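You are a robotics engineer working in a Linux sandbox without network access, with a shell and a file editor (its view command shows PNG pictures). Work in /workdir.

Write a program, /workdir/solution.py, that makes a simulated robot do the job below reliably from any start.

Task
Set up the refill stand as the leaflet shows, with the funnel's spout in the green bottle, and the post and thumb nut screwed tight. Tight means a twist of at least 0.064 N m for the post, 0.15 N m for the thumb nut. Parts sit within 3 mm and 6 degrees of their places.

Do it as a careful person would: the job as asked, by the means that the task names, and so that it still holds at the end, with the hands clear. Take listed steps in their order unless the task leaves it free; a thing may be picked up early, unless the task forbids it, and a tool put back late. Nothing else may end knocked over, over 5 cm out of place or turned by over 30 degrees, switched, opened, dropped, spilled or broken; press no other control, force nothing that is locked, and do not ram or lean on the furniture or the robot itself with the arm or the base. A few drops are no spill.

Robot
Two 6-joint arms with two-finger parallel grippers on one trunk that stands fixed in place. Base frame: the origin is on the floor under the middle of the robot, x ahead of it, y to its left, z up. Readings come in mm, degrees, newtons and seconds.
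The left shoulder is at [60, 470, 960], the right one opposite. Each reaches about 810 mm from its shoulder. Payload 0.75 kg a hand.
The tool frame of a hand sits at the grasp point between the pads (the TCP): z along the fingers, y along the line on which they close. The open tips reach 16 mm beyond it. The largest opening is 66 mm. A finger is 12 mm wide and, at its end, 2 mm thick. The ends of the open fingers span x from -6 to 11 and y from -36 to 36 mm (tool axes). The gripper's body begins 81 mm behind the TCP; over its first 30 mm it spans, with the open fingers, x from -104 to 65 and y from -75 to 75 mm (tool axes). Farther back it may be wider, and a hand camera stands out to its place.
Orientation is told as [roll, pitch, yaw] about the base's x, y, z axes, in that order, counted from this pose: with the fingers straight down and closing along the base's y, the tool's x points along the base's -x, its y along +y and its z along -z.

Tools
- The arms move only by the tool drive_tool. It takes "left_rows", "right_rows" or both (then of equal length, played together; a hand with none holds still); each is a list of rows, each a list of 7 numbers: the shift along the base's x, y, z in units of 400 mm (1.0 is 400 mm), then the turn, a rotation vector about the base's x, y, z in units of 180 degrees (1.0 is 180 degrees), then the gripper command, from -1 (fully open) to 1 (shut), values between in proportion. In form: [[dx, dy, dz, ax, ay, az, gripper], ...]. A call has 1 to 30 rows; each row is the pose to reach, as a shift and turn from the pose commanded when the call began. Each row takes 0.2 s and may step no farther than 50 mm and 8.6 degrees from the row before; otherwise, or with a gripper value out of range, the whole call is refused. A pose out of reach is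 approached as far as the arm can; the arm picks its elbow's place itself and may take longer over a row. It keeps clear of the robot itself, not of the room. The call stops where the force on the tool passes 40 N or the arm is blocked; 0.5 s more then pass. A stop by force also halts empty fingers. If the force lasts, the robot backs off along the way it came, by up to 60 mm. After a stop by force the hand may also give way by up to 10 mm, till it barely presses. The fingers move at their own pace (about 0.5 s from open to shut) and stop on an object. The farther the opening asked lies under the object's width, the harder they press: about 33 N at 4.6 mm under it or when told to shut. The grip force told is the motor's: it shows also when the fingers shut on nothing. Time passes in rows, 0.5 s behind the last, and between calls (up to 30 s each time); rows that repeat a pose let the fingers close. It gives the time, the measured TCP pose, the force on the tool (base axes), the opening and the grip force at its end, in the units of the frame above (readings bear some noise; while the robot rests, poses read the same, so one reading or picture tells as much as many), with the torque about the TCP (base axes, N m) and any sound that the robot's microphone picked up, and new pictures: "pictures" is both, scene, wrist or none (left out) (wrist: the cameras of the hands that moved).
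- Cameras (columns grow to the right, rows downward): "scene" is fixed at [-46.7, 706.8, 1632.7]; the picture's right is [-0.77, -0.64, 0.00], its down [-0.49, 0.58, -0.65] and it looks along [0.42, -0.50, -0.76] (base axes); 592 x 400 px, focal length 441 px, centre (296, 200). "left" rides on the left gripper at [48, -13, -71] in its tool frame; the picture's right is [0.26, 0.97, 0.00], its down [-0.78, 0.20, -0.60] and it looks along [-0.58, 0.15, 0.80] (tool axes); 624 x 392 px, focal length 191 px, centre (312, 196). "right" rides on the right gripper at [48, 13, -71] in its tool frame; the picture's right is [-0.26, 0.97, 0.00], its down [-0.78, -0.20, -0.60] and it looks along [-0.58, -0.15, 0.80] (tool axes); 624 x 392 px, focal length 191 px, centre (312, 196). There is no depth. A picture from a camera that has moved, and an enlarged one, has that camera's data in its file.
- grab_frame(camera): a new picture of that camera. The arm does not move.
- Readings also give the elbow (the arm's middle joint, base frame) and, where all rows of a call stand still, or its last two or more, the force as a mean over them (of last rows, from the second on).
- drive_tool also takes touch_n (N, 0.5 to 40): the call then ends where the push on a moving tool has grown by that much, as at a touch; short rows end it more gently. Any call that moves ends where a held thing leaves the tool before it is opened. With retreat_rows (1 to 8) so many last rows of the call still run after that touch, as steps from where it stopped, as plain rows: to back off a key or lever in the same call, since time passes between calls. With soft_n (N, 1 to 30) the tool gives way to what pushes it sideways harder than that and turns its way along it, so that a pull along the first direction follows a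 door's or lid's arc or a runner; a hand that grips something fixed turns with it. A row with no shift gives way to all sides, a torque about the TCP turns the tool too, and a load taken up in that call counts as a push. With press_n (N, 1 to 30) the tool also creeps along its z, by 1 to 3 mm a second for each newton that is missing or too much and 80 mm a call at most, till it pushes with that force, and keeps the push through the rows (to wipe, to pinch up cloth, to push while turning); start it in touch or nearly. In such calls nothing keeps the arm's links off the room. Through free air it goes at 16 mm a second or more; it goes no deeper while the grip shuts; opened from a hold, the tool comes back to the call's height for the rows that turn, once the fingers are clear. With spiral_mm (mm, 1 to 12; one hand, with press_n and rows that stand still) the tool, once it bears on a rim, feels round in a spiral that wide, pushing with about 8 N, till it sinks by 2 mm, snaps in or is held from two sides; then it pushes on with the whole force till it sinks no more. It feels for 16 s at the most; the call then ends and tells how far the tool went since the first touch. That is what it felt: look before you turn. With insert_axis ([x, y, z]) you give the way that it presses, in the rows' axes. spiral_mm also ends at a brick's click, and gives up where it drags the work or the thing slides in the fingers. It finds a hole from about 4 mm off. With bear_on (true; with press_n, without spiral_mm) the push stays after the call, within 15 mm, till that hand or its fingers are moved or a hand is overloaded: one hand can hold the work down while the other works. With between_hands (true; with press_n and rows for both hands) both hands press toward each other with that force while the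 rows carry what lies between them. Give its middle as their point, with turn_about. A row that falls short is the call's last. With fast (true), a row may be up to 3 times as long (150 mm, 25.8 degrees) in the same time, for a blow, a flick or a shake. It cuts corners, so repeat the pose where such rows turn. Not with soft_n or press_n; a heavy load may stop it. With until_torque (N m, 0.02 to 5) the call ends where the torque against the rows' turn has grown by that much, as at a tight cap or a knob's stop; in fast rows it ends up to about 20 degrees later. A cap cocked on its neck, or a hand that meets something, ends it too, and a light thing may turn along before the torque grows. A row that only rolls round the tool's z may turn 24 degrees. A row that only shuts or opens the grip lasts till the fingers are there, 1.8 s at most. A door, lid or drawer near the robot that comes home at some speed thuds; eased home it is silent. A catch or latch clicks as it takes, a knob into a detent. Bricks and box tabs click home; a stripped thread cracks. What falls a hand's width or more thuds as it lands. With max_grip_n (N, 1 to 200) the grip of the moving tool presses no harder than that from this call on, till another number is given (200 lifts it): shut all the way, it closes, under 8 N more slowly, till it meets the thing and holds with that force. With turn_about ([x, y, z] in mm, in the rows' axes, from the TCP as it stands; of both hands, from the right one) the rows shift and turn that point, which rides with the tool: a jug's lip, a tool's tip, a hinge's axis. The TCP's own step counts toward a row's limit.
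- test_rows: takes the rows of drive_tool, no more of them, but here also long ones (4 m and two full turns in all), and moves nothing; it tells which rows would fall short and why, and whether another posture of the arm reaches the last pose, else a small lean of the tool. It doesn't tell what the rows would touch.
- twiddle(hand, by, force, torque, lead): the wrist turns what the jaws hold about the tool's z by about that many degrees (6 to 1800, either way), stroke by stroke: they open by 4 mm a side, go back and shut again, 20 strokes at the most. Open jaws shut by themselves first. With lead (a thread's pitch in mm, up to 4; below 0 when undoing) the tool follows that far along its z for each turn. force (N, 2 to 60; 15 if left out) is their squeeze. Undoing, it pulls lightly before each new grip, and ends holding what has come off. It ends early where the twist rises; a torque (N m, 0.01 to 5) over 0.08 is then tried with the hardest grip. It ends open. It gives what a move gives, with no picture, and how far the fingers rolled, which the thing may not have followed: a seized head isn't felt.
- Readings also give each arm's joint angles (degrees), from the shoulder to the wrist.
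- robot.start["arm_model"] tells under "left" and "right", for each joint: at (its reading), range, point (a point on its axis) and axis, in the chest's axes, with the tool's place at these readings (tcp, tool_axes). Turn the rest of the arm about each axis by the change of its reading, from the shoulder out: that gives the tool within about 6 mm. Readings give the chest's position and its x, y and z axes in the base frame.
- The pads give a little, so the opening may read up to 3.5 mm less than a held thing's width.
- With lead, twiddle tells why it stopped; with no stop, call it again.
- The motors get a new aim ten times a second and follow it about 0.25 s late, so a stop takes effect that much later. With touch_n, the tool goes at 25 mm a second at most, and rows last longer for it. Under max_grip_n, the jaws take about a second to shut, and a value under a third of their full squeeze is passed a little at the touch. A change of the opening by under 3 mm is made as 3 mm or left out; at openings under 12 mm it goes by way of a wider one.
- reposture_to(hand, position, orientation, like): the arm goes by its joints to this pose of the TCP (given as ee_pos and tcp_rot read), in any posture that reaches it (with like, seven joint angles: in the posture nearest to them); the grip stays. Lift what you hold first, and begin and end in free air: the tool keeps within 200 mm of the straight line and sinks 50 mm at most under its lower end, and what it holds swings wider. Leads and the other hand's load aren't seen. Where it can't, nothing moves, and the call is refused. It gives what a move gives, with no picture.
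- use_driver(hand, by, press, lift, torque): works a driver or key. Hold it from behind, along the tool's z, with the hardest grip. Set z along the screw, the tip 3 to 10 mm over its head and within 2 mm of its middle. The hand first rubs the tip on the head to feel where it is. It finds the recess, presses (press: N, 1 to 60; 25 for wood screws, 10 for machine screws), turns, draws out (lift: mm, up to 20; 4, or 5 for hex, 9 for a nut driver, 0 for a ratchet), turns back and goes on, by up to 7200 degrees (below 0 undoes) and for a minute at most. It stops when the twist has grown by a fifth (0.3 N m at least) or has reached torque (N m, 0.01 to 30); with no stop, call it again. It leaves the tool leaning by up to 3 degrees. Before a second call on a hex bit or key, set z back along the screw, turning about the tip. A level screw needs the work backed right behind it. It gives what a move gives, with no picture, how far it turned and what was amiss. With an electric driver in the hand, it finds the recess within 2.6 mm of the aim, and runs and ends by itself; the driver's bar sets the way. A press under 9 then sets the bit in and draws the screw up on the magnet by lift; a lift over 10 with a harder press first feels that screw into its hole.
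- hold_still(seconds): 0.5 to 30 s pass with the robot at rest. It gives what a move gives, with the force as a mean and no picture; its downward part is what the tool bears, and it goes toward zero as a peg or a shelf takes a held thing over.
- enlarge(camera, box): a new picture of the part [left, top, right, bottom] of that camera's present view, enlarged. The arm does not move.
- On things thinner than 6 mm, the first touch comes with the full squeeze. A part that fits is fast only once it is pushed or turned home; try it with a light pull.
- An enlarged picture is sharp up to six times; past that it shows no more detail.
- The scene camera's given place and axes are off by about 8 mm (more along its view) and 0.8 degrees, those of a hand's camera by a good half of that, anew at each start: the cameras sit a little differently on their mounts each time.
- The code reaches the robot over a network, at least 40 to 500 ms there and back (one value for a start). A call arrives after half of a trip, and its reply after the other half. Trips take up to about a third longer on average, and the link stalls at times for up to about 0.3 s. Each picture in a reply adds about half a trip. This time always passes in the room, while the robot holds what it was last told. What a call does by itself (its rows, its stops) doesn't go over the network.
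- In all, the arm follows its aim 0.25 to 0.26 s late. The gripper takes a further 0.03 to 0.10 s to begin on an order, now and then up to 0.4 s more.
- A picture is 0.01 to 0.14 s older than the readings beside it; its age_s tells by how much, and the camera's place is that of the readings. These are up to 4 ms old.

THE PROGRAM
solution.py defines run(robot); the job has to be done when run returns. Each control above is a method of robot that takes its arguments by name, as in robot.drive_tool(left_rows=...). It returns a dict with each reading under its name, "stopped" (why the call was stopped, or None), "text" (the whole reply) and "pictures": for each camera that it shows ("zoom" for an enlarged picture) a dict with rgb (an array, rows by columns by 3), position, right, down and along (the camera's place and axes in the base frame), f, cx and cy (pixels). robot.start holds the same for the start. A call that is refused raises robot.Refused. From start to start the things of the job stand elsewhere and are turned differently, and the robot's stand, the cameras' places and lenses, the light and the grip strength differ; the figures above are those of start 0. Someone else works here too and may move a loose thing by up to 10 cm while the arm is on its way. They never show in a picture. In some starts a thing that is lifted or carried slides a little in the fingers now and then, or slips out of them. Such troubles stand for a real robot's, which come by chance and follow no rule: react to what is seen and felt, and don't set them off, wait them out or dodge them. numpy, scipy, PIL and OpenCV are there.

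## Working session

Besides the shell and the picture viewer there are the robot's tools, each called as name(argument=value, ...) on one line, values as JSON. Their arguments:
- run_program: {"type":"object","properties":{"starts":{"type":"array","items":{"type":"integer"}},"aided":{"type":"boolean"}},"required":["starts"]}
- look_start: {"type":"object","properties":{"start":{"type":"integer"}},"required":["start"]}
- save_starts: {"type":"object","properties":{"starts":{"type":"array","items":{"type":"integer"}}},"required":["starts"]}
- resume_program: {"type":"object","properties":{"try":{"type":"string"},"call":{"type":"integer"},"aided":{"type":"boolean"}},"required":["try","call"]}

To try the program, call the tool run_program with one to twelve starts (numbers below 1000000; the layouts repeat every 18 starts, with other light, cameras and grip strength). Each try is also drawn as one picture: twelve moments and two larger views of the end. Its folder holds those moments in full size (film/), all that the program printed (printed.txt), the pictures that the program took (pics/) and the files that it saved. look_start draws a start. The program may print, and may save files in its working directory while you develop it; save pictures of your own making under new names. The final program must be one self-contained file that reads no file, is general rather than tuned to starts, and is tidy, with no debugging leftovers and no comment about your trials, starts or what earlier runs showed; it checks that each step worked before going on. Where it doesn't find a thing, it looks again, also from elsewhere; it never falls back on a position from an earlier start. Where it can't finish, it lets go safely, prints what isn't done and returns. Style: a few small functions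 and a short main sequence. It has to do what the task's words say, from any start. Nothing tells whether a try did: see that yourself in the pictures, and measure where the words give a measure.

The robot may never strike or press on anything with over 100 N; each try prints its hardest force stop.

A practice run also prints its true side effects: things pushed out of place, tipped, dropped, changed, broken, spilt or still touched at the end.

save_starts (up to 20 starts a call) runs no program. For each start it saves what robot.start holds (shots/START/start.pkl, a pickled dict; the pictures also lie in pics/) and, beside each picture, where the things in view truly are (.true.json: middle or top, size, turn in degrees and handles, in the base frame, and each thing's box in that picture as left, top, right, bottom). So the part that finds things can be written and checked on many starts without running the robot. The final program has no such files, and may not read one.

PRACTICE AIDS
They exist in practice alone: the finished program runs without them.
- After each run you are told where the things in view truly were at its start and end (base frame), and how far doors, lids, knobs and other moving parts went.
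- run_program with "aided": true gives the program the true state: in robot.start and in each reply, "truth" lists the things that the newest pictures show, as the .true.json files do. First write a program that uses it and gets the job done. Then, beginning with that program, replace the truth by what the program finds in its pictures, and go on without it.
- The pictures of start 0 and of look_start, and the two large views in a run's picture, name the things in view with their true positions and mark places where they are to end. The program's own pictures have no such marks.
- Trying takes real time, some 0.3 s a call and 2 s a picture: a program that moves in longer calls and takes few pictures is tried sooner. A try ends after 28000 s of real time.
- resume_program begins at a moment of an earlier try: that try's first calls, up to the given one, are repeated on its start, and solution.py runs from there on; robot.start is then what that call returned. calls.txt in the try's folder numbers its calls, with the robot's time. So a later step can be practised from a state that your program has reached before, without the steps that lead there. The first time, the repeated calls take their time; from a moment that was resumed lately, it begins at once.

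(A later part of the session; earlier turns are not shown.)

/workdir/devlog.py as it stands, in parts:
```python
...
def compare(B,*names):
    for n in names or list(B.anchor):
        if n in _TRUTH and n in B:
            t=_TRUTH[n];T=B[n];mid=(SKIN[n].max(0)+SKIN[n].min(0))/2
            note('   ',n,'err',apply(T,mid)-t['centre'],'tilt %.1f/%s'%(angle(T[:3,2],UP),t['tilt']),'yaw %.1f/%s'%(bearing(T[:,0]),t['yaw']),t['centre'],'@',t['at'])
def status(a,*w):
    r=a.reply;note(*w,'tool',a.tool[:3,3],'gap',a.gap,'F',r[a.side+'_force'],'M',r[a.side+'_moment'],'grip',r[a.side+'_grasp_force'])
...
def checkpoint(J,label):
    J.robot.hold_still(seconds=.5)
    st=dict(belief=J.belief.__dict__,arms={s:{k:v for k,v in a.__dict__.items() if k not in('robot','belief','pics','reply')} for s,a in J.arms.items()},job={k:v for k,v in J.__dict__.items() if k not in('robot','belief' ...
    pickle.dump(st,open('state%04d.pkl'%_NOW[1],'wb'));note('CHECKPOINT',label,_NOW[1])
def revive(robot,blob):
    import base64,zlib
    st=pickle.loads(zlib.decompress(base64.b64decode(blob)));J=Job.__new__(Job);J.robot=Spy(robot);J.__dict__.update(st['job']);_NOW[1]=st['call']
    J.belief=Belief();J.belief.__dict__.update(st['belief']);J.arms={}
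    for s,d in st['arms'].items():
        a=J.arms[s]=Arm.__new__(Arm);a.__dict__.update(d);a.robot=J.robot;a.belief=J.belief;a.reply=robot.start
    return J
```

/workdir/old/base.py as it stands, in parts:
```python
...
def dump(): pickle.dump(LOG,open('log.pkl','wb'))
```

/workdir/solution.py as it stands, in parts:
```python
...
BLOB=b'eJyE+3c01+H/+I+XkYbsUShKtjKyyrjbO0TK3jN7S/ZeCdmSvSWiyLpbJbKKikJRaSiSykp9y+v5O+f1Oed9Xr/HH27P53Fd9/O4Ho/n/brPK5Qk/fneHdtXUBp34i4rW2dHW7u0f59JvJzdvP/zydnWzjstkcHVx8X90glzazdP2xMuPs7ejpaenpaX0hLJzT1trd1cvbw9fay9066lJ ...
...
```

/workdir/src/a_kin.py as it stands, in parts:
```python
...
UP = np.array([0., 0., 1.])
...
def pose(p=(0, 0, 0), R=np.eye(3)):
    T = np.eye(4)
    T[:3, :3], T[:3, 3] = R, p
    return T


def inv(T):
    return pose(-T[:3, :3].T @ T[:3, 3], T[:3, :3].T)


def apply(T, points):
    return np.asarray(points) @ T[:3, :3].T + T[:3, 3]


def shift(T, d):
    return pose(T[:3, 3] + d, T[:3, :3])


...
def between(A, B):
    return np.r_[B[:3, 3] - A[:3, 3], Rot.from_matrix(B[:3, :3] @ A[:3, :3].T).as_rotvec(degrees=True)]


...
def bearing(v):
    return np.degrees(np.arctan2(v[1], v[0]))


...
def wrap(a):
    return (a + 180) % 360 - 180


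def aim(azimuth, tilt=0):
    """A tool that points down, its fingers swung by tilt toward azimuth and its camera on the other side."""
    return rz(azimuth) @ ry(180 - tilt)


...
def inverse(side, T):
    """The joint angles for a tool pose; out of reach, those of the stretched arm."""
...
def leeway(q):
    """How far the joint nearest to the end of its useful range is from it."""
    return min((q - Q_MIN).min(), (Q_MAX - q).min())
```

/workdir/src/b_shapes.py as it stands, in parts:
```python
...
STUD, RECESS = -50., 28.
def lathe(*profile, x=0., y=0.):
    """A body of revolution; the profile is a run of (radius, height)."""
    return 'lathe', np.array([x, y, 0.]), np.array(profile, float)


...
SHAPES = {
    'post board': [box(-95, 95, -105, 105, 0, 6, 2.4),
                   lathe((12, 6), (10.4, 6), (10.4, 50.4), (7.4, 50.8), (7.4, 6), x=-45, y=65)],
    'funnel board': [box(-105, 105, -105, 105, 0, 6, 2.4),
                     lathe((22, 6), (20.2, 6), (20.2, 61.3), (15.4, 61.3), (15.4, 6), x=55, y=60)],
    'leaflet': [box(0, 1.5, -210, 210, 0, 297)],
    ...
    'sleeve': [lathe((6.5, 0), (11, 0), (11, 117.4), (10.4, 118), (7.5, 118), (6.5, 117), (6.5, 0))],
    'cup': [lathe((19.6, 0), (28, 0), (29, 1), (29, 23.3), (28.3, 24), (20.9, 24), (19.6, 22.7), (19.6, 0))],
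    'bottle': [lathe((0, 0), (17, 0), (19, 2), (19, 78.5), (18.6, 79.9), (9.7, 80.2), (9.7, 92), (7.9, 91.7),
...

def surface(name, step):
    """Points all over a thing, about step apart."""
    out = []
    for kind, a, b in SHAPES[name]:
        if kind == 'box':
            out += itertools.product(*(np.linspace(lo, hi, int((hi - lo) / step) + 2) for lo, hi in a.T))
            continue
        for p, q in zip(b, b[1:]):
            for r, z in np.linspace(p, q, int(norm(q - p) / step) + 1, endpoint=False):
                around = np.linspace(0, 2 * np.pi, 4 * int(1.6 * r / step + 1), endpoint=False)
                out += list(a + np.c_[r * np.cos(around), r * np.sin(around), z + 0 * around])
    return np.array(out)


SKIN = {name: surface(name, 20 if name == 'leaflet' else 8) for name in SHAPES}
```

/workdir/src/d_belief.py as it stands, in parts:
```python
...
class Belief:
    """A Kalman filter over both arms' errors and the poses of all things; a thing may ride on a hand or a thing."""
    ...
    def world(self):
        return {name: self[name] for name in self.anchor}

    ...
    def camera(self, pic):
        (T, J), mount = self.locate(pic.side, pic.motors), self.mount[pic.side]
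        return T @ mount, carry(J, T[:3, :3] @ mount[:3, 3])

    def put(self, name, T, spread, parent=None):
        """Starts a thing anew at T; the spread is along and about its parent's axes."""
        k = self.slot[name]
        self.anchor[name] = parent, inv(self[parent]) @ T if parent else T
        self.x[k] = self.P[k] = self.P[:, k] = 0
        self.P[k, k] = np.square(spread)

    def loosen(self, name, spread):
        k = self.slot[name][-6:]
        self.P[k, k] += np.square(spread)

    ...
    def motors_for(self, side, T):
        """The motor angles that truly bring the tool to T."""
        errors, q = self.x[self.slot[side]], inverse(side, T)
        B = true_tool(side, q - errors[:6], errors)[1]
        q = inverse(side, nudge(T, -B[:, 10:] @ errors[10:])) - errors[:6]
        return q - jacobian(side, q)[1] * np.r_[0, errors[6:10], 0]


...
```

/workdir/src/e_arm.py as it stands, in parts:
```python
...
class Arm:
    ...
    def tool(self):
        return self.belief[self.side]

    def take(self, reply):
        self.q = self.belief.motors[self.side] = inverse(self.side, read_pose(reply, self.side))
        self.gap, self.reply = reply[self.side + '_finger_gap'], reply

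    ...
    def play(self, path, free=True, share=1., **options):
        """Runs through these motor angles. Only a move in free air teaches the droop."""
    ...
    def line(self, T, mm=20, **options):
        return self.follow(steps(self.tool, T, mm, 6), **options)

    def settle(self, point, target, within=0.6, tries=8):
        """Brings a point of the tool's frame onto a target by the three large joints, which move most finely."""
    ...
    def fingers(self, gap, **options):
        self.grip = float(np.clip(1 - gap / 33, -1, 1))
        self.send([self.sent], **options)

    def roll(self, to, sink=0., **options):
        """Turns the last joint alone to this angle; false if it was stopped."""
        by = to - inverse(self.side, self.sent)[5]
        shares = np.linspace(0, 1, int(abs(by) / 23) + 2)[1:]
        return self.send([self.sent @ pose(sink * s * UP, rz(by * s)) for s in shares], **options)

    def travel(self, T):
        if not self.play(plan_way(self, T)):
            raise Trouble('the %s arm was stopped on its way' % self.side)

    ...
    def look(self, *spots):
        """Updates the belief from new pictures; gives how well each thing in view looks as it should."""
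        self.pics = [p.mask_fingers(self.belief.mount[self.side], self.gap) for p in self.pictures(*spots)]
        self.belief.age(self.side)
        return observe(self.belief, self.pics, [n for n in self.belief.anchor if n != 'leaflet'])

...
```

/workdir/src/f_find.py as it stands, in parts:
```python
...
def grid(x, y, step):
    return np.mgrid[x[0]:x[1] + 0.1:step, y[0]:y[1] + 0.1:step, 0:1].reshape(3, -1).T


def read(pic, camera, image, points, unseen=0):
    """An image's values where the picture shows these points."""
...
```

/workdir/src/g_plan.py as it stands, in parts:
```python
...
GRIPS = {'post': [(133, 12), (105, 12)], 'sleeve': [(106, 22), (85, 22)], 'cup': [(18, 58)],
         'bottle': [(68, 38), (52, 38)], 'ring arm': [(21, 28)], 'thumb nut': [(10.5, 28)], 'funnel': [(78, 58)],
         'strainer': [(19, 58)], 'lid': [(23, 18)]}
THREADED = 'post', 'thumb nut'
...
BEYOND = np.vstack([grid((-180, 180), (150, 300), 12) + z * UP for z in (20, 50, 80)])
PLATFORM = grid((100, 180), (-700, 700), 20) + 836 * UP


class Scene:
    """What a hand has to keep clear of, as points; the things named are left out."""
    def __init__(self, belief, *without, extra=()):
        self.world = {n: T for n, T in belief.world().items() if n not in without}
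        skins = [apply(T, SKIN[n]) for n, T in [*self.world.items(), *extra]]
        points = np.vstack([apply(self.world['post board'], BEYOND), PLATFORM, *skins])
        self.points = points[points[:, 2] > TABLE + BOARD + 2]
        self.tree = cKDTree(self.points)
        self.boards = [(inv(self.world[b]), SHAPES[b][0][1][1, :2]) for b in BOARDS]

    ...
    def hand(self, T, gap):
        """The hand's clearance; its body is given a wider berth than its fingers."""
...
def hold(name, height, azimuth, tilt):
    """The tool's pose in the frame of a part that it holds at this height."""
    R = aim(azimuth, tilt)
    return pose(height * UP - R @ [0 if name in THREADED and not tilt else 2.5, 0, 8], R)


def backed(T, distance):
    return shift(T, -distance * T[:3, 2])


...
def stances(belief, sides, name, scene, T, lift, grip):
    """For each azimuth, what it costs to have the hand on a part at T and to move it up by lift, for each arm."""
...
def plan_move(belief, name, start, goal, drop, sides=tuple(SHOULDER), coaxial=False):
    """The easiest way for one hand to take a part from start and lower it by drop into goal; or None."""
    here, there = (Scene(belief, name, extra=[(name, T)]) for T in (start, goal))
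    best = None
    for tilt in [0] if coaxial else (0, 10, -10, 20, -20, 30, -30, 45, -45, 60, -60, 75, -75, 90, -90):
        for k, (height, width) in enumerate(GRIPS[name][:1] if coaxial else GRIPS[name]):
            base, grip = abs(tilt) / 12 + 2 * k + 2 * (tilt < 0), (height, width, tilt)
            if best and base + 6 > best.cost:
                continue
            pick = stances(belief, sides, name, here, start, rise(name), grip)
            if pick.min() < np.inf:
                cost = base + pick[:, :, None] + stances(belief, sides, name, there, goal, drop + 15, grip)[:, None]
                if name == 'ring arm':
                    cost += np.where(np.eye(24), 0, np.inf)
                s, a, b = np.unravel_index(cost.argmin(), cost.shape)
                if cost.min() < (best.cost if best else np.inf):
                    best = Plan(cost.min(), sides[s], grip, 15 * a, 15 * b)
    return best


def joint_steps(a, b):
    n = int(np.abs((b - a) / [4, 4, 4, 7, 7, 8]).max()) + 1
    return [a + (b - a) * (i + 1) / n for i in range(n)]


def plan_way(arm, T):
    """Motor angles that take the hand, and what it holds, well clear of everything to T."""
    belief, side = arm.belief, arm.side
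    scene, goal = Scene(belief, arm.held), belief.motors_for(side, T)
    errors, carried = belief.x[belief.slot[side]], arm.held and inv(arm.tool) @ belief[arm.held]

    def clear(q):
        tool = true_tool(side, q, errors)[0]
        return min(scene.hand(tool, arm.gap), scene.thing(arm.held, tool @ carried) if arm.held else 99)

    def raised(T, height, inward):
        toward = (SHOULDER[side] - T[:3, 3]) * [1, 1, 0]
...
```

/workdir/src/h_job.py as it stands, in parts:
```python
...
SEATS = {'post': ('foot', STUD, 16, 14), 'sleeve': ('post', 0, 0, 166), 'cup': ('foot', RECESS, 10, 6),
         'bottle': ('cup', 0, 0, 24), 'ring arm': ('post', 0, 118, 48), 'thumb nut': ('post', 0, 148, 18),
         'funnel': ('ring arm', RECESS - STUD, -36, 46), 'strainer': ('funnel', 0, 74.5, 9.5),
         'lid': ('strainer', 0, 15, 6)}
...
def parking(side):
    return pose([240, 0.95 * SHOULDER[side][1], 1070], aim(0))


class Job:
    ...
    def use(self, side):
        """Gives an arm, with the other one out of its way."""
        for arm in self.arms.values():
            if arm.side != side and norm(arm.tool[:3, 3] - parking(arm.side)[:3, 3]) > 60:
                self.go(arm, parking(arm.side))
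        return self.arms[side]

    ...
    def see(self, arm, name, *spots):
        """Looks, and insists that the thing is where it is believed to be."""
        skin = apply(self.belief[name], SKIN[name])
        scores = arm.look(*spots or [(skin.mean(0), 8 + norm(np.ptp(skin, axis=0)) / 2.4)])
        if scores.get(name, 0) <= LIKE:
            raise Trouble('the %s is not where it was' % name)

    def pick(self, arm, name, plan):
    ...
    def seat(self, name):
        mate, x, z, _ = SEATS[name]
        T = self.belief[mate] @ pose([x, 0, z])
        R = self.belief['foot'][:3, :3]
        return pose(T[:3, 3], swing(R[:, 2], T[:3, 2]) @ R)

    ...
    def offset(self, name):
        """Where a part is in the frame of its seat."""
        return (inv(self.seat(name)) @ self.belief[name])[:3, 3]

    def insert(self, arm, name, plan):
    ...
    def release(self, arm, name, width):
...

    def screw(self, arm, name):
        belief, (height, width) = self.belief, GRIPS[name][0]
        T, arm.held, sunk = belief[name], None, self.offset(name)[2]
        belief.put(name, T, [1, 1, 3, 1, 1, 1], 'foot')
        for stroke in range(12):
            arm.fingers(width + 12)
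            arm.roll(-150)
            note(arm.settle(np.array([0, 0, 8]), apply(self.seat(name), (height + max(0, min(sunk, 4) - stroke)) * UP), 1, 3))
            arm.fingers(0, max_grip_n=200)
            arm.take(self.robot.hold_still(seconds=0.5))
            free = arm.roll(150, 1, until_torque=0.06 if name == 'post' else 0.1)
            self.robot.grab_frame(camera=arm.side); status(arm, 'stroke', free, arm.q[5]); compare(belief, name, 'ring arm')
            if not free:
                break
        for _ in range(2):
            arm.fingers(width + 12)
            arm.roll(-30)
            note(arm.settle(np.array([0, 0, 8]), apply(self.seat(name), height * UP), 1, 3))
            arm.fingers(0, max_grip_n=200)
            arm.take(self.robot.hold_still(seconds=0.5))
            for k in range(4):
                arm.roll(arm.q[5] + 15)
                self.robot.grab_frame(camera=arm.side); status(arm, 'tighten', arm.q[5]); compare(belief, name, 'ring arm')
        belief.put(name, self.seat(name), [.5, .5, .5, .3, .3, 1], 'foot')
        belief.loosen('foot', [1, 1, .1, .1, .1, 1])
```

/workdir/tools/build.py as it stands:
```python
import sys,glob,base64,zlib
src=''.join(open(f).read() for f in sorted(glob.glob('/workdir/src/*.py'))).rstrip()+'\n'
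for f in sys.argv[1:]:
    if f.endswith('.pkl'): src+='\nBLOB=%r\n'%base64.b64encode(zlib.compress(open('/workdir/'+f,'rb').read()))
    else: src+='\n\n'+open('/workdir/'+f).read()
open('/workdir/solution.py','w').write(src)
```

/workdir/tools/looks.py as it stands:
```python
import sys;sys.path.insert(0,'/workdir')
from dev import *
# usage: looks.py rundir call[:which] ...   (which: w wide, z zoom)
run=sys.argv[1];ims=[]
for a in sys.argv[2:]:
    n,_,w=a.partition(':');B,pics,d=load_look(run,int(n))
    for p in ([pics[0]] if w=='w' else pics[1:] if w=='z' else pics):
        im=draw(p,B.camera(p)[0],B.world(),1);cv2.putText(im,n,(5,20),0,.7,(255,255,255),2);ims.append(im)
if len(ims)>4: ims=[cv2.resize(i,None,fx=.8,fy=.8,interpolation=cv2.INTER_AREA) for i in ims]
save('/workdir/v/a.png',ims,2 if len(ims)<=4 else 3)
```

```bash
cd /workdir && grep -n "ring arm Plan" runs/018_start3/log.txt; awk '/thumb nut Plan/,0' runs/018_start3/log.txt | cut -c1-210 | head -90
```

```text
120:[266 345s 239r] ring arm Plan(cost=np.float64(5.538993605331439), side='right', grip=(21, 28, 0), pick=np.int64(15), place=np.int64(15))
[308 398s 292r] thumb nut Plan(cost=np.float64(12.731874366719888), side='right', grip=(10.5, 28, 0), pick=np.int64(60), place=np.int64(345))
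[314 408s 299r] look right {postB:0.85 foot:0.86 thumbnut:0.79}
[319 414s 303r] settled 0.65 [ 0.37 -0.51  0.4   0.62  0.5   0.55]
[322 415s 304r] look right {postB:0.83 foot:0.84 thumbnut:0.80}
[325 420s 307r] settled 0.97 [-0.88  0.42 -0.04  0.71  0.21 -0.61]
[327 422s 309r] gripped thumb nut 27.00 [ 0.92  1.88 19.18]
[331 425s 312r] look right {postB:0.82 thumbnut:0.83}
[331 425s 312r] in hand [-0.25 -0.1  19.39] [ 0.02 -0.01 -1.  ] 27.00
[331 425s 312r]     thumb nut err [ 4.08  3.25 -1.07] tilt 2.2/1 yaw -2.5/125.0 [272.0, -402.0, 794.0] @ 331
[335 432s 319r] look right {funnelB:0.78 postB:0.84 foot:0.84 post:0.80 cup:0.77 bottle:0.77 funnel:0.71 sleeve:0.84 ringarm:0.81 thumbnut:0.81}
[339 435s 323r] look right {funnelB:0.81 postB:0.85 foot:0.85 cup:0.79 funnel:0.71 sleeve:0.84 ringarm:0.80 thumbnut:0.81}
[339 435s 323r] before [-0.3  -0.26 23.6 ]
[340 437s 324r] lined up 0.30 [-0.25  0.04 20.63] 0.38
[341 438s 325r] down to 11 [ 0.27 -0.61 13.69] tool [342.75 -98.78 947.05] gap 27.00 F [0.4, 0.7, 0.8] M [-0.03, 0.01, 0.0] grip 17.60
[342 440s 327r] down to 4 [ 0.11 -0.65  7.89] tool [342.97 -98.75 941.25] gap 27.00 F [-1.4, -1.1, 11.2] M [-0.1, 0.1, -0.01] grip 17.60
[345 441s 330r] look right {funnelB:0.80 postB:0.73 foot:0.84 cup:0.74 funnel:0.72 sleeve:0.84 ringarm:0.79 thumbnut:0.80}
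[345 441s 330r] seen [ 0.13 -0.17  8.16] 0.55
[345 441s 330r]     thumb nut err [-2.95  5.74  1.18] tilt 0.6/0 yaw 91.7/-140.0 [346.0, -105.0, 928.0] @ 345
[345 441s 330r]     foot err [-1.65  4.88 -0.82] tilt 0.4/0 yaw 167.1/166.0 [297.0, -93.0, 765.0] @ 345
[346 443s 333r] CHECKPOINT thumb nut on 346
[350 447s 336r] 0.88
[354 454s 346r] stroke True 147.37 tool [ 343.82 -104.58  935.5 ] gap 26.40 F [0.7, 0.0, 0.7] M [-0.06, -0.27, 0.02] grip 32.60
[354 454s 346r]     thumb nut err [-2.95  9.74  1.18] tilt 0.6/0 yaw 91.7/-80.0 [346.0, -109.0, 928.0] @ 354
[354 454s 346r]     ring arm err [-2.75  7.89  1.68] tilt 2.0/2 yaw 166.1/163.0 [304.0, -97.0, 898.0] @ 354
[358 460s 351r] 0.43
[362 466s 360r] stroke True 147.19 tool [344.57 -99.58 934.89] gap 26.20 F [0.2, -2.2, 4.6] M [-0.01, -0.1, 0.03] grip 33.10
[362 466s 360r]     thumb nut err [-3.95  7.74  2.18] tilt 0.6/1 yaw 91.7/-18.0 [347.0, -107.0, 927.0] @ 362
[362 466s 360r]     ring arm err [-3.75  4.89  0.68] tilt 2.0/2 yaw 166.1/162.0 [305.0, -94.0, 899.0] @ 362
[366 473s 367r] 0.61
[370 479s 378r] stroke True 147.33 tool [ 343.91 -100.7   933.92] gap 25.90 F [2.7, 1.2, 1.3] M [-0.03, -0.21, 0.03] grip 33.20
[370 479s 378r]     thumb nut err [-2.95 10.74  4.18] tilt 0.6/0 yaw 91.7/89.0 [346.0, -110.0, 925.0] @ 370
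[370 479s 378r]     ring arm err [-10.75  47.89   1.68] tilt 2.0/2 yaw 166.1/-142.0 [312.0, -137.0, 898.0] @ 370
[374 486s 387r] 0.91
[378 492s 399r] stroke True 147.17 tool [ 345.21 -101.86  932.72] gap 26.40 F [1.1, -1.8, 2.8] M [-0.11, -0.29, 0.02] grip 32.80
[378 492s 399r]     thumb nut err [-3.95  8.74  5.18] tilt 0.6/0 yaw 91.7/159.0 [347.0, -108.0, 924.0] @ 378
[378 492s 399r]     ring arm err [-11.75  45.89   1.68] tilt 2.0/2 yaw 166.1/-142.0 [313.0, -135.0, 898.0] @ 378
[383 500s 405r] 0.61
[387 506s 416r] stroke True 146.88 tool [ 345.78 -104.75  932.3 ] gap 26.20 F [1.5, -2.0, 0.1] M [-0.11, -0.31, 0.01] grip 33.10
[387 506s 416r]     thumb nut err [-4.95 11.74  6.18] tilt 0.6/0 yaw 91.7/-139.0 [348.0, -111.0, 923.0] @ 387
[387 506s 416r]     ring arm err [-20.75  56.89   1.68] tilt 2.0/2 yaw 166.1/-126.0 [322.0, -146.0, 898.0] @ 387
[392 514s 424r] 1.27
[396 519s 436r] stroke True 147.14 tool [346.93 -99.86 933.63] gap 26.20 F [-0.5, -2.8, 5.7] M [-0.1, -0.22, 0.04] grip 33.00
[396 519s 436r]     thumb nut err [-5.95  7.74  6.18] tilt 0.6/1 yaw 91.7/-77.0 [349.0, -107.0, 923.0] @ 396
[396 519s 436r]     ring arm err [-27.75  56.89  -0.32] tilt 2.0/1 yaw 166.1/-117.0 [329.0, -146.0, 900.0] @ 396
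[401 527s 447r] 1.05
[405 533s 460r] stroke True 147.08 tool [ 346.71 -103.35  931.01] gap 26.60 F [3.3, 1.2, 0.2] M [0.01, -0.17, 0.04] grip 32.20
[405 533s 460r]     thumb nut err [-5.95  9.74  7.18] tilt 0.6/0 yaw 91.7/38.0 [349.0, -109.0, 922.0] @ 405
[405 533s 460r]     ring arm err [-89.75  10.89   0.68] tilt 2.0/1 yaw 166.1/12.0 [391.0, -100.0, 899.0] @ 405
[407 538s 464r] 0.66
[410 544s 475r] STOPPED drive_tool stopped in row 12 (right hand): the torque grew by the amount asked; the commanded pose is now the measured one
[411 544s 475r] stroke False 75.53 tool [ 347.69 -105.59  931.54] gap 26.20 F [0.0, 0.8, -0.3] M [-0.04, -0.12, -0.21] grip 32.80
[411 544s 475r]     thumb nut err [-5.95 11.74  8.18] tilt 0.6/0 yaw 91.7/-157.0 [349.0, -111.0, 921.0] @ 411
[411 544s 476r]     ring arm err [-53.75  64.89   0.68] tilt 2.0/0 yaw 166.1/-84.0 [355.0, -154.0, 899.0] @ 411
[416 550s 480r] 1.81
[420 553s 486r] tighten -24.11 tool [348.41 -98.88 934.29] gap 27.10 F [2.6, -0.2, -0.5] M [0.05, -0.09, 0.26] grip 32.70
[420 553s 486r]     thumb nut err [-5.95 12.74  8.18] tilt 0.6/0 yaw 91.7/-169.0 [349.0, -112.0, 921.0] @ 420
[420 553s 486r]     ring arm err [-52.75  65.89   0.68] tilt 2.0/0 yaw 166.1/-84.0 [354.0, -155.0, 899.0] @ 420
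[422 554s 488r] tighten -14.35 tool [349.9  -99.14 934.08] gap 27.10 F [5.6, 1.4, 1.3] M [-0.01, -0.19, 0.36] grip 32.80
[422 554s 488r]     thumb nut err [-5.95 12.74  8.18] tilt 0.6/0 yaw 91.7/-179.0 [349.0, -112.0, 921.0] @ 422
[422 554s 488r]     ring arm err [-52.75  65.89   0.68] tilt 2.0/0 yaw 166.1/-84.0 [354.0, -155.0, 899.0] @ 422
[424 555s 491r] tighten -4.56 tool [351.2  -99.41 933.86] gap 27.10 F [6.2, 2.1, 1.1] M [-0.13, -0.27, 0.36] grip 32.80
[424 555s 491r]     thumb nut err [-5.95 12.74  8.18] tilt 0.6/0 yaw 91.7/174.0 [349.0, -112.0, 921.0] @ 424
[424 555s 491r]     ring arm err [-52.75  65.89   0.68] tilt 2.0/0 yaw 166.1/-84.0 [354.0, -155.0, 899.0] @ 424
[426 556s 493r] tighten 5.87 tool [354.38 -98.94 933.83] gap 26.20 F [8.6, 4.6, 0.9] M [-0.1, -0.24, 0.25] grip 32.80
[426 556s 493r]     thumb nut err [-5.95 12.74  8.18] tilt 0.6/0 yaw 91.7/174.0 [349.0, -112.0, 921.0] @ 426
[426 556s 493r]     ring arm err [-52.75  65.89   0.68] tilt 2.0/0 yaw 166.1/-84.0 [354.0, -155.0, 899.0] @ 426
[429 560s 497r] 0.66
[433 563s 507r] tighten -22.26 tool [ 348.45 -101.45  930.51] gap 27.40 F [4.2, 1.5, 5.8] M [-0.08, -0.37, 0.24] grip 32.60
[433 563s 507r]     thumb nut err [-4.95 13.74  8.18] tilt 0.6/0 yaw 91.7/172.0 [348.0, -113.0, 921.0] @ 433
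[433 563s 507r]     ring arm err [-51.75  67.89   0.68] tilt 2.0/0 yaw 166.1/-85.0 [353.0, -157.0, 899.0] @ 433
[435 564s 510r] tighten -12.66 tool [ 350.13 -100.32  930.47] gap 26.80 F [6.7, 5.2, 3.8] M [-0.15, -0.37, 0.43] grip 33.30
[435 564s 510r]     thumb nut err [-4.95 14.74  8.18] tilt 0.6/0 yaw 91.7/172.0 [348.0, -114.0, 921.0] @ 435
[435 564s 510r]     ring arm err [-50.75  67.89   0.68] tilt 2.0/0 yaw 166.1/-85.0 [352.0, -157.0, 899.0] @ 435
[437 565s 513r] tighten -1.39 tool [ 352.51 -100.56  930.64] gap 26.20 F [9.5, 7.5, 5.2] M [-0.18, -0.33, 0.08] grip 32.50
[437 565s 513r]     thumb nut err [-4.95 15.74  8.18] tilt 0.6/1 yaw 91.7/172.0 [348.0, -115.0, 921.0] @ 437
[437 565s 513r]     ring arm err [-50.75  68.89   0.68] tilt 2.0/1 yaw 166.1/-85.0 [352.0, -158.0, 899.0] @ 437
[439 566s 516r] tighten 8.52 tool [ 355.02 -101.41  931.01] gap 25.10 F [11.9, 6.8, 5.1] M [-0.12, -0.24, 0.31] grip 33.10
[439 566s 516r]     thumb nut err [-3.95 17.74  7.18] tilt 0.6/1 yaw 91.7/172.0 [347.0, -117.0, 922.0] @ 439
[439 566s 516r]     ring arm err [-49.75  69.89   0.68] tilt 2.0/1 yaw 166.1/-85.0 [351.0, -159.0, 899.0] @ 439
[444 570s 522r] look right {funnelB:0.72 postB:0.66 foot:0.14 post:0.37 cup:0.22 bottle:0.41 strainer:0.67 lid:0.71 sleeve:0.02 ringarm:0.23 thumbnut:0.14}
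```

```bash
cd /workdir && ls runs/018_start3/pics | tail -50 | tr '\n' ' '; python3 tools/looks.py 018 345 444; cp v/a.png v/b.png; cat tools/mont.py
```

```text
372_zoom.json 372_zoom.png 375_right.json 375_right.png 376_zoom.json 376_zoom.png 379_right.json 379_right.png 380_zoom.json 380_zoom.png 385_right.json 385_right.png 386_zoom.json 386_zoom.png 396_right.json 396_right.png 404_right.json 404_right.png 413_right.json 413_right.png 422_right.json 422_right.png 431_right.json 431_right.png 441_right.json 441_right.png 450_right.json 450_right.png 456_right.json 456_right.png 466_right.json 466_right.png 468_right.json 468_right.png 470_right.json 470_right.png 472_right.json 472_right.png 479_right.json 479_right.png 481_right.json 481_right.png 483_right.json 483_right.png 485_right.json 485_right.png 489_right.json 489_right.png 490_zoom.json 490_zoom.png import sys
from PIL import Image, ImageDraw
out=sys.argv[1]; cols=int(sys.argv[2]); sc=float(sys.argv[3]); fs=sys.argv[4:]
ims=[Image.open(f).convert('RGB') for f in fs]
ims=[i.resize((int(i.width*sc),int(i.height*sc)),Image.LANCZOS) for i in ims]
w=max(i.width for i in ims);h=max(i.height for i in ims)
rows=(len(ims)+cols-1)//cols
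M=Image.new('RGB',(w*cols,h*rows))
for k,i in enumerate(ims):
    ImageDraw.Draw(i).text((2,2),'/'.join(fs[k].split('/')[-3:]),fill=(255,255,0))
    M.paste(i,((k%cols)*w,(k//cols)*h))
M.save(out)
```

View /workdir/v/b.png

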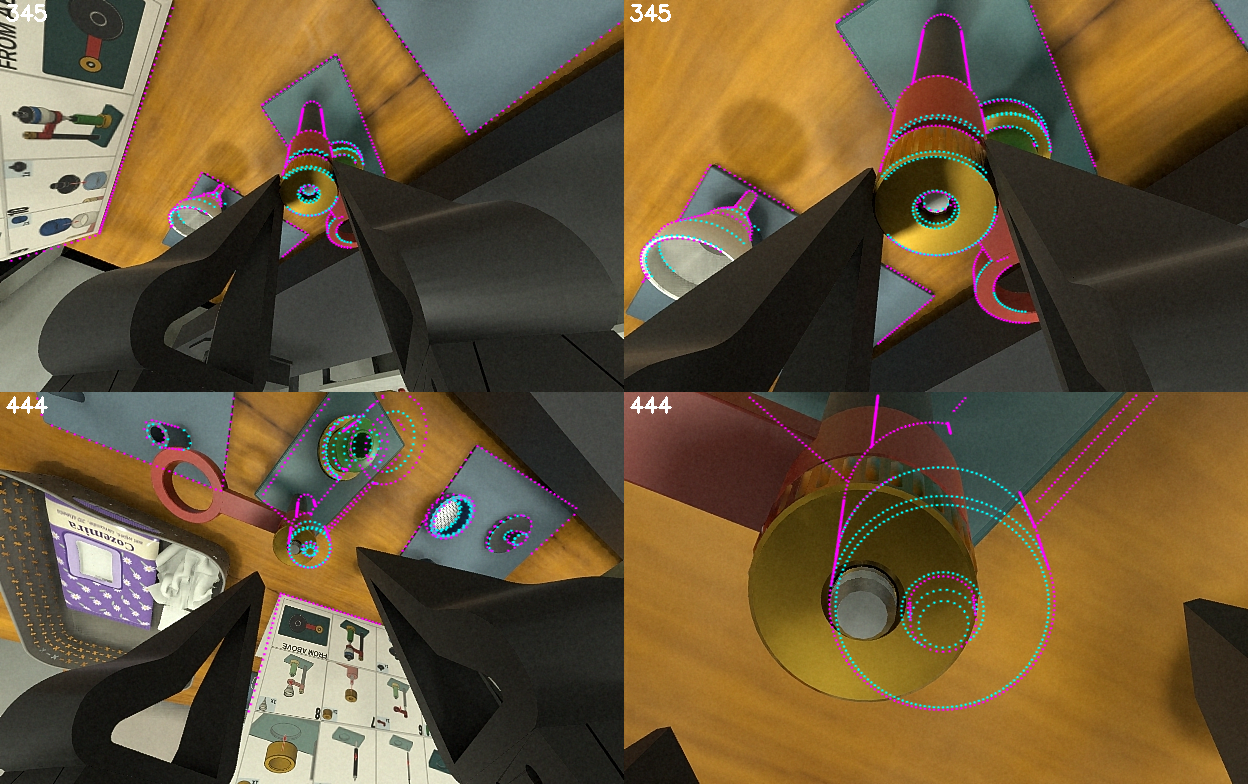

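```bash
cd /workdir && for d in runs/013_start18 runs/013_start20 runs/013_start22 runs/013_start23 runs/013_start24 runs/013_start34; do stat -c '%n %y' $d/solution.py $d/printed.txt; done; nproc; free -g | head -2; cat runs/018_start3/printed.txt | tail -20 | cut -c1-200; sed -n 1,45p runs/018_start3/log.txt | cut -c1-190 | grep -v err
```

```text
runs/013_start18/solution.py 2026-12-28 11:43:27.341630189 +0000
runs/013_start18/printed.txt 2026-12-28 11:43:27.655355041 +0000
runs/013_start20/solution.py 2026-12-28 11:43:59.131629415 +0000
runs/013_start20/printed.txt 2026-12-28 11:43:59.466339085 +0000
runs/013_start22/solution.py 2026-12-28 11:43:46.935735442 +0000
runs/013_start22/printed.txt 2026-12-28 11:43:47.279660401 +0000
runs/013_start23/solution.py 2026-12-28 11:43:25.346638568 +0000
runs/013_start23/printed.txt 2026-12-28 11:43:25.643782171 +0000
runs/013_start24/solution.py 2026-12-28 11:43:47.030562066 +0000
runs/013_start24/printed.txt 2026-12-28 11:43:47.353259357 +0000
runs/013_start34/solution.py 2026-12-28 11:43:58.968835734 +0000
runs/013_start34/printed.txt 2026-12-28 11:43:59.323076123 +0000
2
               total        used        free      shared  buff/cache   available
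Mem:               3           0           3           0           0           3
Traceback (most recent call last):
  File "solution.py", line 1252, in run
    for name in list(SEATS)[1:]: step(J,name)
                                 ~~~~^^^^^^^^
  File "solution.py", line 1248, in step
    J.release(a,name,plan.grip[1]);compare(B,name,'foot');checkpoint(J,name)
    ~~~~~~~~~^^^^^^^^^^^^^^^^^^^^^
  File "solution.py", line 1143, in release
    self.see(arm, name)
    ~~~~~~~~^^^^^^^^^^^
  File "solution.py", line 1070, in see
    raise Trouble('the %s is not where it was' % name)
<run_path>.Trouble: the thumb nut is not where it was
[74 106s 5r] 0.72
[78 113s 12r] stroke True 150.06 tool [343.12 -99.49 908.96] gap 11.10 F [-3.9, -4.5, 0.4] M [0.04, -0.15, 0.01] grip 33.30
[82 120s 16r] 0.75
[86 126s 23r] stroke True 150.37 tool [343.1  -99.37 908.62] gap 10.90 F [0.2, -0.1, -0.1] M [0.07, -0.06, 0.05] grip 32.90
[90 133s 28r] 0.57
[94 140s 36r] stroke True 150.25 tool [343.15 -99.84 907.1 ] gap 11.10 F [-0.9, -1.7, 0.2] M [0.09, -0.18, 0.06] grip 33.20
[99 147s 41r] 0.98
[102 154s 47r] STOPPED drive_tool stopped in row 10 (right hand): the torque grew by the amount asked; the commanded pose is now the measured one
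[103 154s 48r] stroke False 32.72 tool [344.19 -99.39 907.55] gap 10.90 F [1.5, 1.7, 1.3] M [-0.15, 0.01, -0.05] grip 33.10
[107 158s 51r] 0.92
[111 162s 54r] tighten -12.85 tool [ 342.28 -100.17  904.26] gap 11.20 F [0.3, 0.4, 0.0] M [0.11, 0.23, 0.12] grip 32.50
[113 163s 55r] tighten 1.63 tool [ 342.16 -101.56  904.57] gap 11.10 F [0.6, -1.2, -1.0] M [0.08, 0.13, 0.13] grip 32.90
[115 164s 57r] tighten 15.74 tool [ 341.31 -101.56  905.79] gap 11.10 F [-1.1, -1.0, -3.2] M [0.02, 0.09, 0.13] grip 33.00
[117 165s 58r] tighten 29.58 tool [ 341.49 -101.45  906.07] gap 10.90 F [-2.3, -4.0, -1.9] M [0.12, -0.03, 0.09] grip 32.90
[120 168s 60r] 0.65
[124 171s 63r] tighten -13.75 tool [ 342.8  -101.98  906.27] gap 11.10 F [2.2, -0.2, -3.6] M [0.07, 0.1, 0.09] grip 33.00
[126 172s 65r] tighten 0.58 tool [ 342.97 -102.87  906.27] gap 11.10 F [1.5, -0.8, -0.1] M [0.12, 0.18, 0.13] grip 32.90
[128 174s 66r] tighten 14.60 tool [ 342.71 -103.76  906.57] gap 11.10 F [1.4, -1.2, -1.7] M [0.12, 0.01, 0.15] grip 33.70
[130 175s 68r] tighten 28.11 tool [ 342.58 -104.05  907.08] gap 10.90 F [-0.2, -1.6, -0.2] M [0.05, 0.03, 0.11] grip 33.00
[135 179s 72r] look right {funnelB:0.82 postB:0.79 foot:0.84 post:0.77 cup:0.81 bottle:0.79 strainer:0.67 funnel:0.66 lid:0.68 sleeve:0.86 ringarm:0.78}
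[135 179s 72r] released post [-0.41 -0.09  0.07] 0.10
```

```bash
cd /workdir && python3 - <<'E'
import re
def sub(f,a,b,n=1):
    s=open(f).read();assert a in s,(f,a);open(f,'w').write(s.replace(a,b,n))
sub('src/b_shapes.py','''def surface(name, step):
    """Points all over a thing, about step apart."""
    out = []
    for kind, a, b in SHAPES[name]:''','''def surface(shape, step):
    """Points all over a shape, about step apart."""
    out = []
    for kind, a, b in shape:''')
sub('src/b_shapes.py',"SKIN = {name: surface(name, 20 if name == 'leaflet' else 8) for name in SHAPES}","SKIN = {name: surface(shape, 20 if name == 'leaflet' else 8) for name, shape in SHAPES.items()}")
sub('src/b_shapes.py',"'cup': [lathe((19.6, 0), (28, 0), (29, 1), (29, 23.3), (28.3, 24), (20.9, 24), (19.6, 22.7), (19.6, 0))],","'cup': [lathe((0, 0), (28, 0), (29, 1), (29, 23.3), (28.3, 24), (20.9, 24), (19.6, 22.7), (19.6, 4), (0, 4))],")
sub('src/h_job.py',"'bottle': ('cup', 0, 0, 24)","'bottle': ('cup', 0, 4, 20)")
sub('src/g_plan.py','''        skins = [apply(T, SKIN[n]) for n, T in [*self.world.items(), *extra]]
        points = np.vstack([apply(self.world['post board'], BEYOND), PLATFORM, *skins])''','''        skins = [apply(T, SKIN[n]) for n, T in self.world.items()]
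        points = np.vstack([apply(self.world['post board'], BEYOND), PLATFORM, *skins, *extra])''')
sub('src/g_plan.py',"extra=[(name, T)]","extra=[apply(T, SKIN[name])]")
sub('src/g_plan.py',"PLATFORM = grid((100, 180), (-700, 700), 20) + 836 * UP\n","""PLATFORM = grid((100, 180), (-700, 700), 20) + 836 * UP
SWEEP = surface([lathe((25, 150), (42, 184), (62, 196), (75, 228), (128, 247), (157, 277), (157, 400))], 12)
""")
sub('src/g_plan.py','''def joint_steps(a, b):''','''def plan_steady(belief, side):
    """The easiest pose in which a hand holds the ring while the other hand turns the thumb nut; or None."""
    ring = belief['ring arm'] @ pose([RECESS - STUD, 0, 0])
    scene, options = Scene(belief, extra=[apply(belief['post'], SWEEP)]), []
    for tilt in (45, 60, 75, 90):
        costs = stances(belief, [side], 'ring arm', scene, ring, 0, (5, 46, tilt))[0]
        options += [(cost + abs(wrap(15 * k - 180)) / 15, 15 * k, tilt) for k, cost in enumerate(costs)]
    cost, azimuth, tilt = min(options)
    note('steady', cost, azimuth, tilt)
    return ring @ hold('ring arm', 5, azimuth, tilt) if cost < np.inf else None


def joint_steps(a, b):''')
sub('src/g_plan.py',"def plan_way(arm, T):","def plan_way(arm, T, extra=()):")
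sub('src/g_plan.py',"Scene(belief, arm.held), belief","Scene(belief, arm.held, extra=extra), belief")
sub('src/e_arm.py',"""    def travel(self, T):
        if not self.play(plan_way(self, T)):""","""    def travel(self, T, extra=()):
        if not self.play(plan_way(self, T, extra)):""")
s=open('src/h_job.py').read()
s=s[:s.index('    def screw(self')]+'''    def steady(self, helper):
        """Has a hand take the ring, from the side."""
        belief = self.belief
        helper.fingers(66)
        T = plan_steady(belief, helper.side)
        grasp = inv(belief['ring arm']) @ T
        helper.travel(backed(T, 60), [apply(belief['post'], SWEEP)])
        for back in (30, 0):
            self.see(helper, 'ring arm')
            target = backed(belief['ring arm'] @ grasp, back)
            helper.line(target, mm=10)
            note('settled', helper.settle(np.zeros(3), target[:3, 3], 1.2, 4), between(helper.tool, target))
        helper.fingers(0, max_grip_n=8)
        helper.take(self.robot.hold_still(seconds=0.5))
        status(helper, 'ring held')

    def ring_miss(self):
        return apply(inv(self.belief['foot']) @ self.belief['ring arm'], [RECESS - STUD, 0, 0])[1]

    def regrip(self, arm, name, to, left, helper):
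        belief, (height, width) = self.belief, GRIPS[name][0]
        arm.fingers(width + 14)
        arm.roll(to)
        belief.loosen('foot', [1.5, 1.5, .05, .05, .05, 1])
        belief.loosen(name, [0, 0, 1, 0, 0, 0])
        if helper:
            belief.loosen('ring arm', [0, 0, .1, .5, .5, 1])
            helper.look((apply(belief['foot'], [RECESS, 0, 110]), 55))
            miss = self.ring_miss()
            note('ring miss', miss, self.offset(name))
            if abs(miss) > 1:
                note(helper.settle(np.zeros(3), helper.tool[:3, 3] - miss * belief['foot'][:3, 1], 0.6, 3))
        arm.look((apply(self.seat(name), height * UP), 40))
        note('part at', self.offset(name))
        note(arm.settle(np.array([0, 0, 8]), apply(self.seat(name), (height + left) * UP), 0.6, 4))
        arm.fingers(0, max_grip_n=200)
        arm.take(self.robot.hold_still(seconds=0.5))

    def screw(self, arm, name, helper=None):
        belief, left = self.belief, 4 if name == 'post' else 7
        arm.held = None
        belief.put(name, shift(self.seat(name), left * UP), [.3, .3, 1, .5, .5, 1], 'foot')
        if helper:
            self.steady(helper)
        for stroke in range(12):
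            self.regrip(arm, name, -150, left + 0.5, helper)
            free = arm.roll(150, 1, until_torque=0.06 if name == 'post' else 0.1)
            self.robot.grab_frame(camera=arm.side); status(arm, 'stroke', free, arm.q[5]); compare(belief, name, 'ring arm', 'foot')
            left = max(0, left - 1)
            if not free:
                break
        self.regrip(arm, name, -30, 0.5, helper)
        for k in range(6):
            arm.roll(inverse(arm.side, arm.sent)[5] + 6)
            self.robot.grab_frame(camera=arm.side); status(arm, 'tighten', arm.q[5]); compare(belief, name, 'ring arm', 'foot')
            if arm.reply[arm.side + '_moment'][2] > 0.26:
                break
        arm.fingers(GRIPS[name][0][1] + 14)
        belief.loosen('foot', [3, 3, .1, .1, .1, 1])
        if helper:
            helper.fingers(66)
            helper.line(backed(helper.tool, 60), mm=12)
            belief.loosen('ring arm', [0, 0, .1, .5, .5, 1])
            self.see(helper, 'ring arm')
            note('ring miss', self.ring_miss(), self.offset(name))
            helper.travel(parking(helper.side), [apply(belief['post'], SWEEP)])
'''
open('src/h_job.py','w').write(s)
E
cat > exp.py <<'E'
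def step(J,name):
    B=J.belief
    plan=plan_move(B,name,B[name],J.seat(name),SEATS[name][3],coaxial=name in THREADED);note(name,plan)
    a=J.use(plan.side)
    J.pick(a,name,plan);compare(B,name)
    J.insert(a,name,plan);compare(B,name,'foot')
    if name in THREADED: checkpoint(J,name+' on');J.screw(a,name)
    J.release(a,name,plan.grip[1]);compare(B,name,'foot');checkpoint(J,name)
def run(robot):
    J=revive(robot,BLOB);B=J.belief;a=J.arms['right']
    J.screw(a,'thumb nut',J.arms['left']);J.release(a,'thumb nut',28);checkpoint(J,'nut')
    for name in list(SEATS)[6:]: step(J,name)
E
cat > t7.py <<'E'
from dev import *
note=print
st=pickle.load(open('runs/018_start3/state0346.pkl','rb'));B=Belief();B.__dict__.update(st['belief'])
t=time.time();T=plan_steady(B,'left');print(T,time.time()-t, B.motors_for('left',T))
E
python3 t7.py; python3 tools/build.py devlog.py runs/018_start3/state0346.pkl exp.py
```

```text
Traceback (most recent call last):
  File "/workdir/t7.py", line 4, in <module>
    t=time.time();T=plan_steady(B,'left');print(T,time.time()-t, B.motors_for('left',T))
                                                                 ~~~~~~~~~~~~^^^^^^^^^^
  File "/workdir/src/d_belief.py", line 88, in motors_for
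    errors, q = self.x[self.slot[side]], inverse(side, T)
                                         ~~~~~~~^^^^^^^^^
  File "/workdir/src/a_kin.py", line 129, in inverse
    w = T[:3, 3] - T[:3, 2] * HAND - SHOULDER[side]
        ~^^^^^^^
TypeError: 'NoneType' object is not subscriptable
```

```bash
cd /workdir && cat > t7.py <<'E'
from dev import *
st=pickle.load(open('runs/018_start3/state0346.pkl','rb'));B=Belief();B.__dict__.update(st['belief'])
ring = B['ring arm'] @ pose([RECESS - STUD, 0, 0]);print(ring[:3,3],bearing(ring[:,0]))
sc=Scene(B, extra=[apply(B['post'], SWEEP)]);sc0=Scene(B)
for tilt in (45,60,75,90,-45,-60,-75,-90):
    out=[]
    for az in range(105,256,15):
        a=az if tilt>0 else az+180
        T=ring@hold('ring arm',5,a,tilt)
        out.append('%4.0f/%4.0f/%3.0f'%(leeway(B.motors_for('left',T)),sc.hand(T,66),sc0.hand(T,66)))
    print(tilt,*out)
print(B.motors_for('left',ring@hold('ring arm',5,135,60)))
E
python3 t7.py
```

```text
[268.3  -80.89 883.49] 166.08369997026554
45    7/ -48/ -1   -4/ -49/  3   -1/ -46/  7   13/ -47/ 10   28/ -49/ 10   24/ -46/ 10   16/ -45/ 10   -0/ -48/ 10  -19/ -48/  7  -19/ -47/  3  -19/ -48/ -1
60    9/ -48/ -1   -1/ -49/  2    2/ -46/  7   15/ -43/ 10   29/ -40/ 10   22/ -39/ 10   13/ -40/ 10   -4/ -42/ 10  -19/ -46/  7  -19/ -45/  2  -19/ -49/ -1
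75   17/ -37/ -1   -5/ -28/  3   -6/ -20/  6   11/ -11/  4   25/  -4/  3   18/  -3/  2    8/  -4/  3  -14/ -11/  3  -19/ -19/  3  -19/ -28/  3  -19/ -38/ -1
90    7/ -13/-13   -8/ -18/-18  -12/ -18/-18    0/ -19/-19   13/ -19/-19   11/ -19/-19    1/ -19/-19  -20/ -19/-19  -20/ -18/-18  -19/ -18/-18  -22/ -17/-17
-45    7/ -34/ -2   -5/ -30/  2   -1/ -25/  7   12/ -19/ 10   27/ -13/ 10   24/ -11/ 10   16/ -13/ 10   -1/ -19/ 10  -19/ -25/  7  -19/ -29/  2  -19/ -34/ -2
-60   10/ -11/ -2   -0/ -13/-13    3/ -20/-20   15/ -20/-20   29/ -23/-23   22/ -17/-17   13/  -9/ -9   -4/ -20/-20  -19/ -23/-23  -19/ -20/-20  -19/ -18/-18
-75   27/ -17/-17   -5/ -26/-26    9/ -48/-48   29/ -47/-47   24/ -43/-43   17/ -42/-42    8/ -37/-37  -16/ -39/-39  -19/ -46/-46  -19/ -46/-46  -19/ -47/-47
-90   18/ -29/-29   -8/ -28/-28    4/ -30/-30   21/ -28/-28   17/ -28/-28   10/ -28/-28    1/ -28/-28  -21/ -28/-28  -20/ -27/-27  -20/ -26/-26  -22/ -27/-27
[ -73.14   28.24  103.99  133.66   18.23 -149.38]
```

```bash
cd /workdir && python3 tools/mont.py v/a.png 2 1 runs/018_start3/film/0{3,5,8,9}_*.png && python3 -c "
from PIL import Image;print(Image.open('/workdir/v/a.png').size)"
```

```text
(1280, 800)
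```

View /workdir/v/a.png

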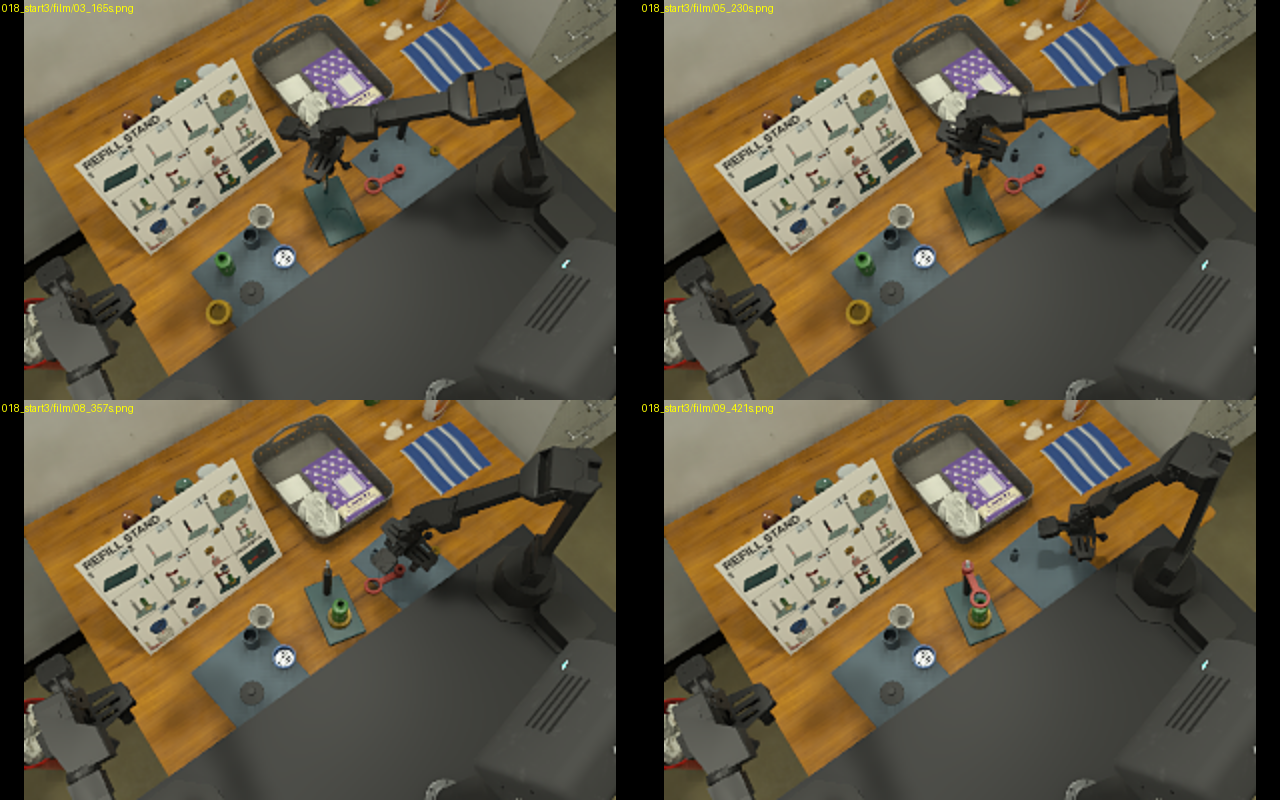

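```bash
cd /workdir && cat > exp.py <<'E'
def run(robot):
    J=revive(robot,BLOB);B=J.belief;a=J.arms['right'];l=J.arms['left']
    a.fingers(42);a.held=None;B.put('thumb nut',B['thumb nut'],[1]*6,'foot')
    l.fingers(66)
    l.travel(pose([343,170,1000],aim(-90,55)),[apply(B['post'], SWEEP)])
    out=[]
    for q in (-45,45,135):
        a.roll(q);a.take(J.robot.hold_still(seconds=.5))
        l.look((a.tool[:3,3]+90*UP,130))
        out.append((a.tool,a.gap,a.q,[(p.rgb,p.f,p.centre,B.camera(p)[0]) for p in l.pics]))
    pickle.dump(out,open('hand.pkl','wb'))
E
python3 tools/build.py devlog.py runs/018_start3/state0346.pkl exp.py
```

```text
(no output)
```

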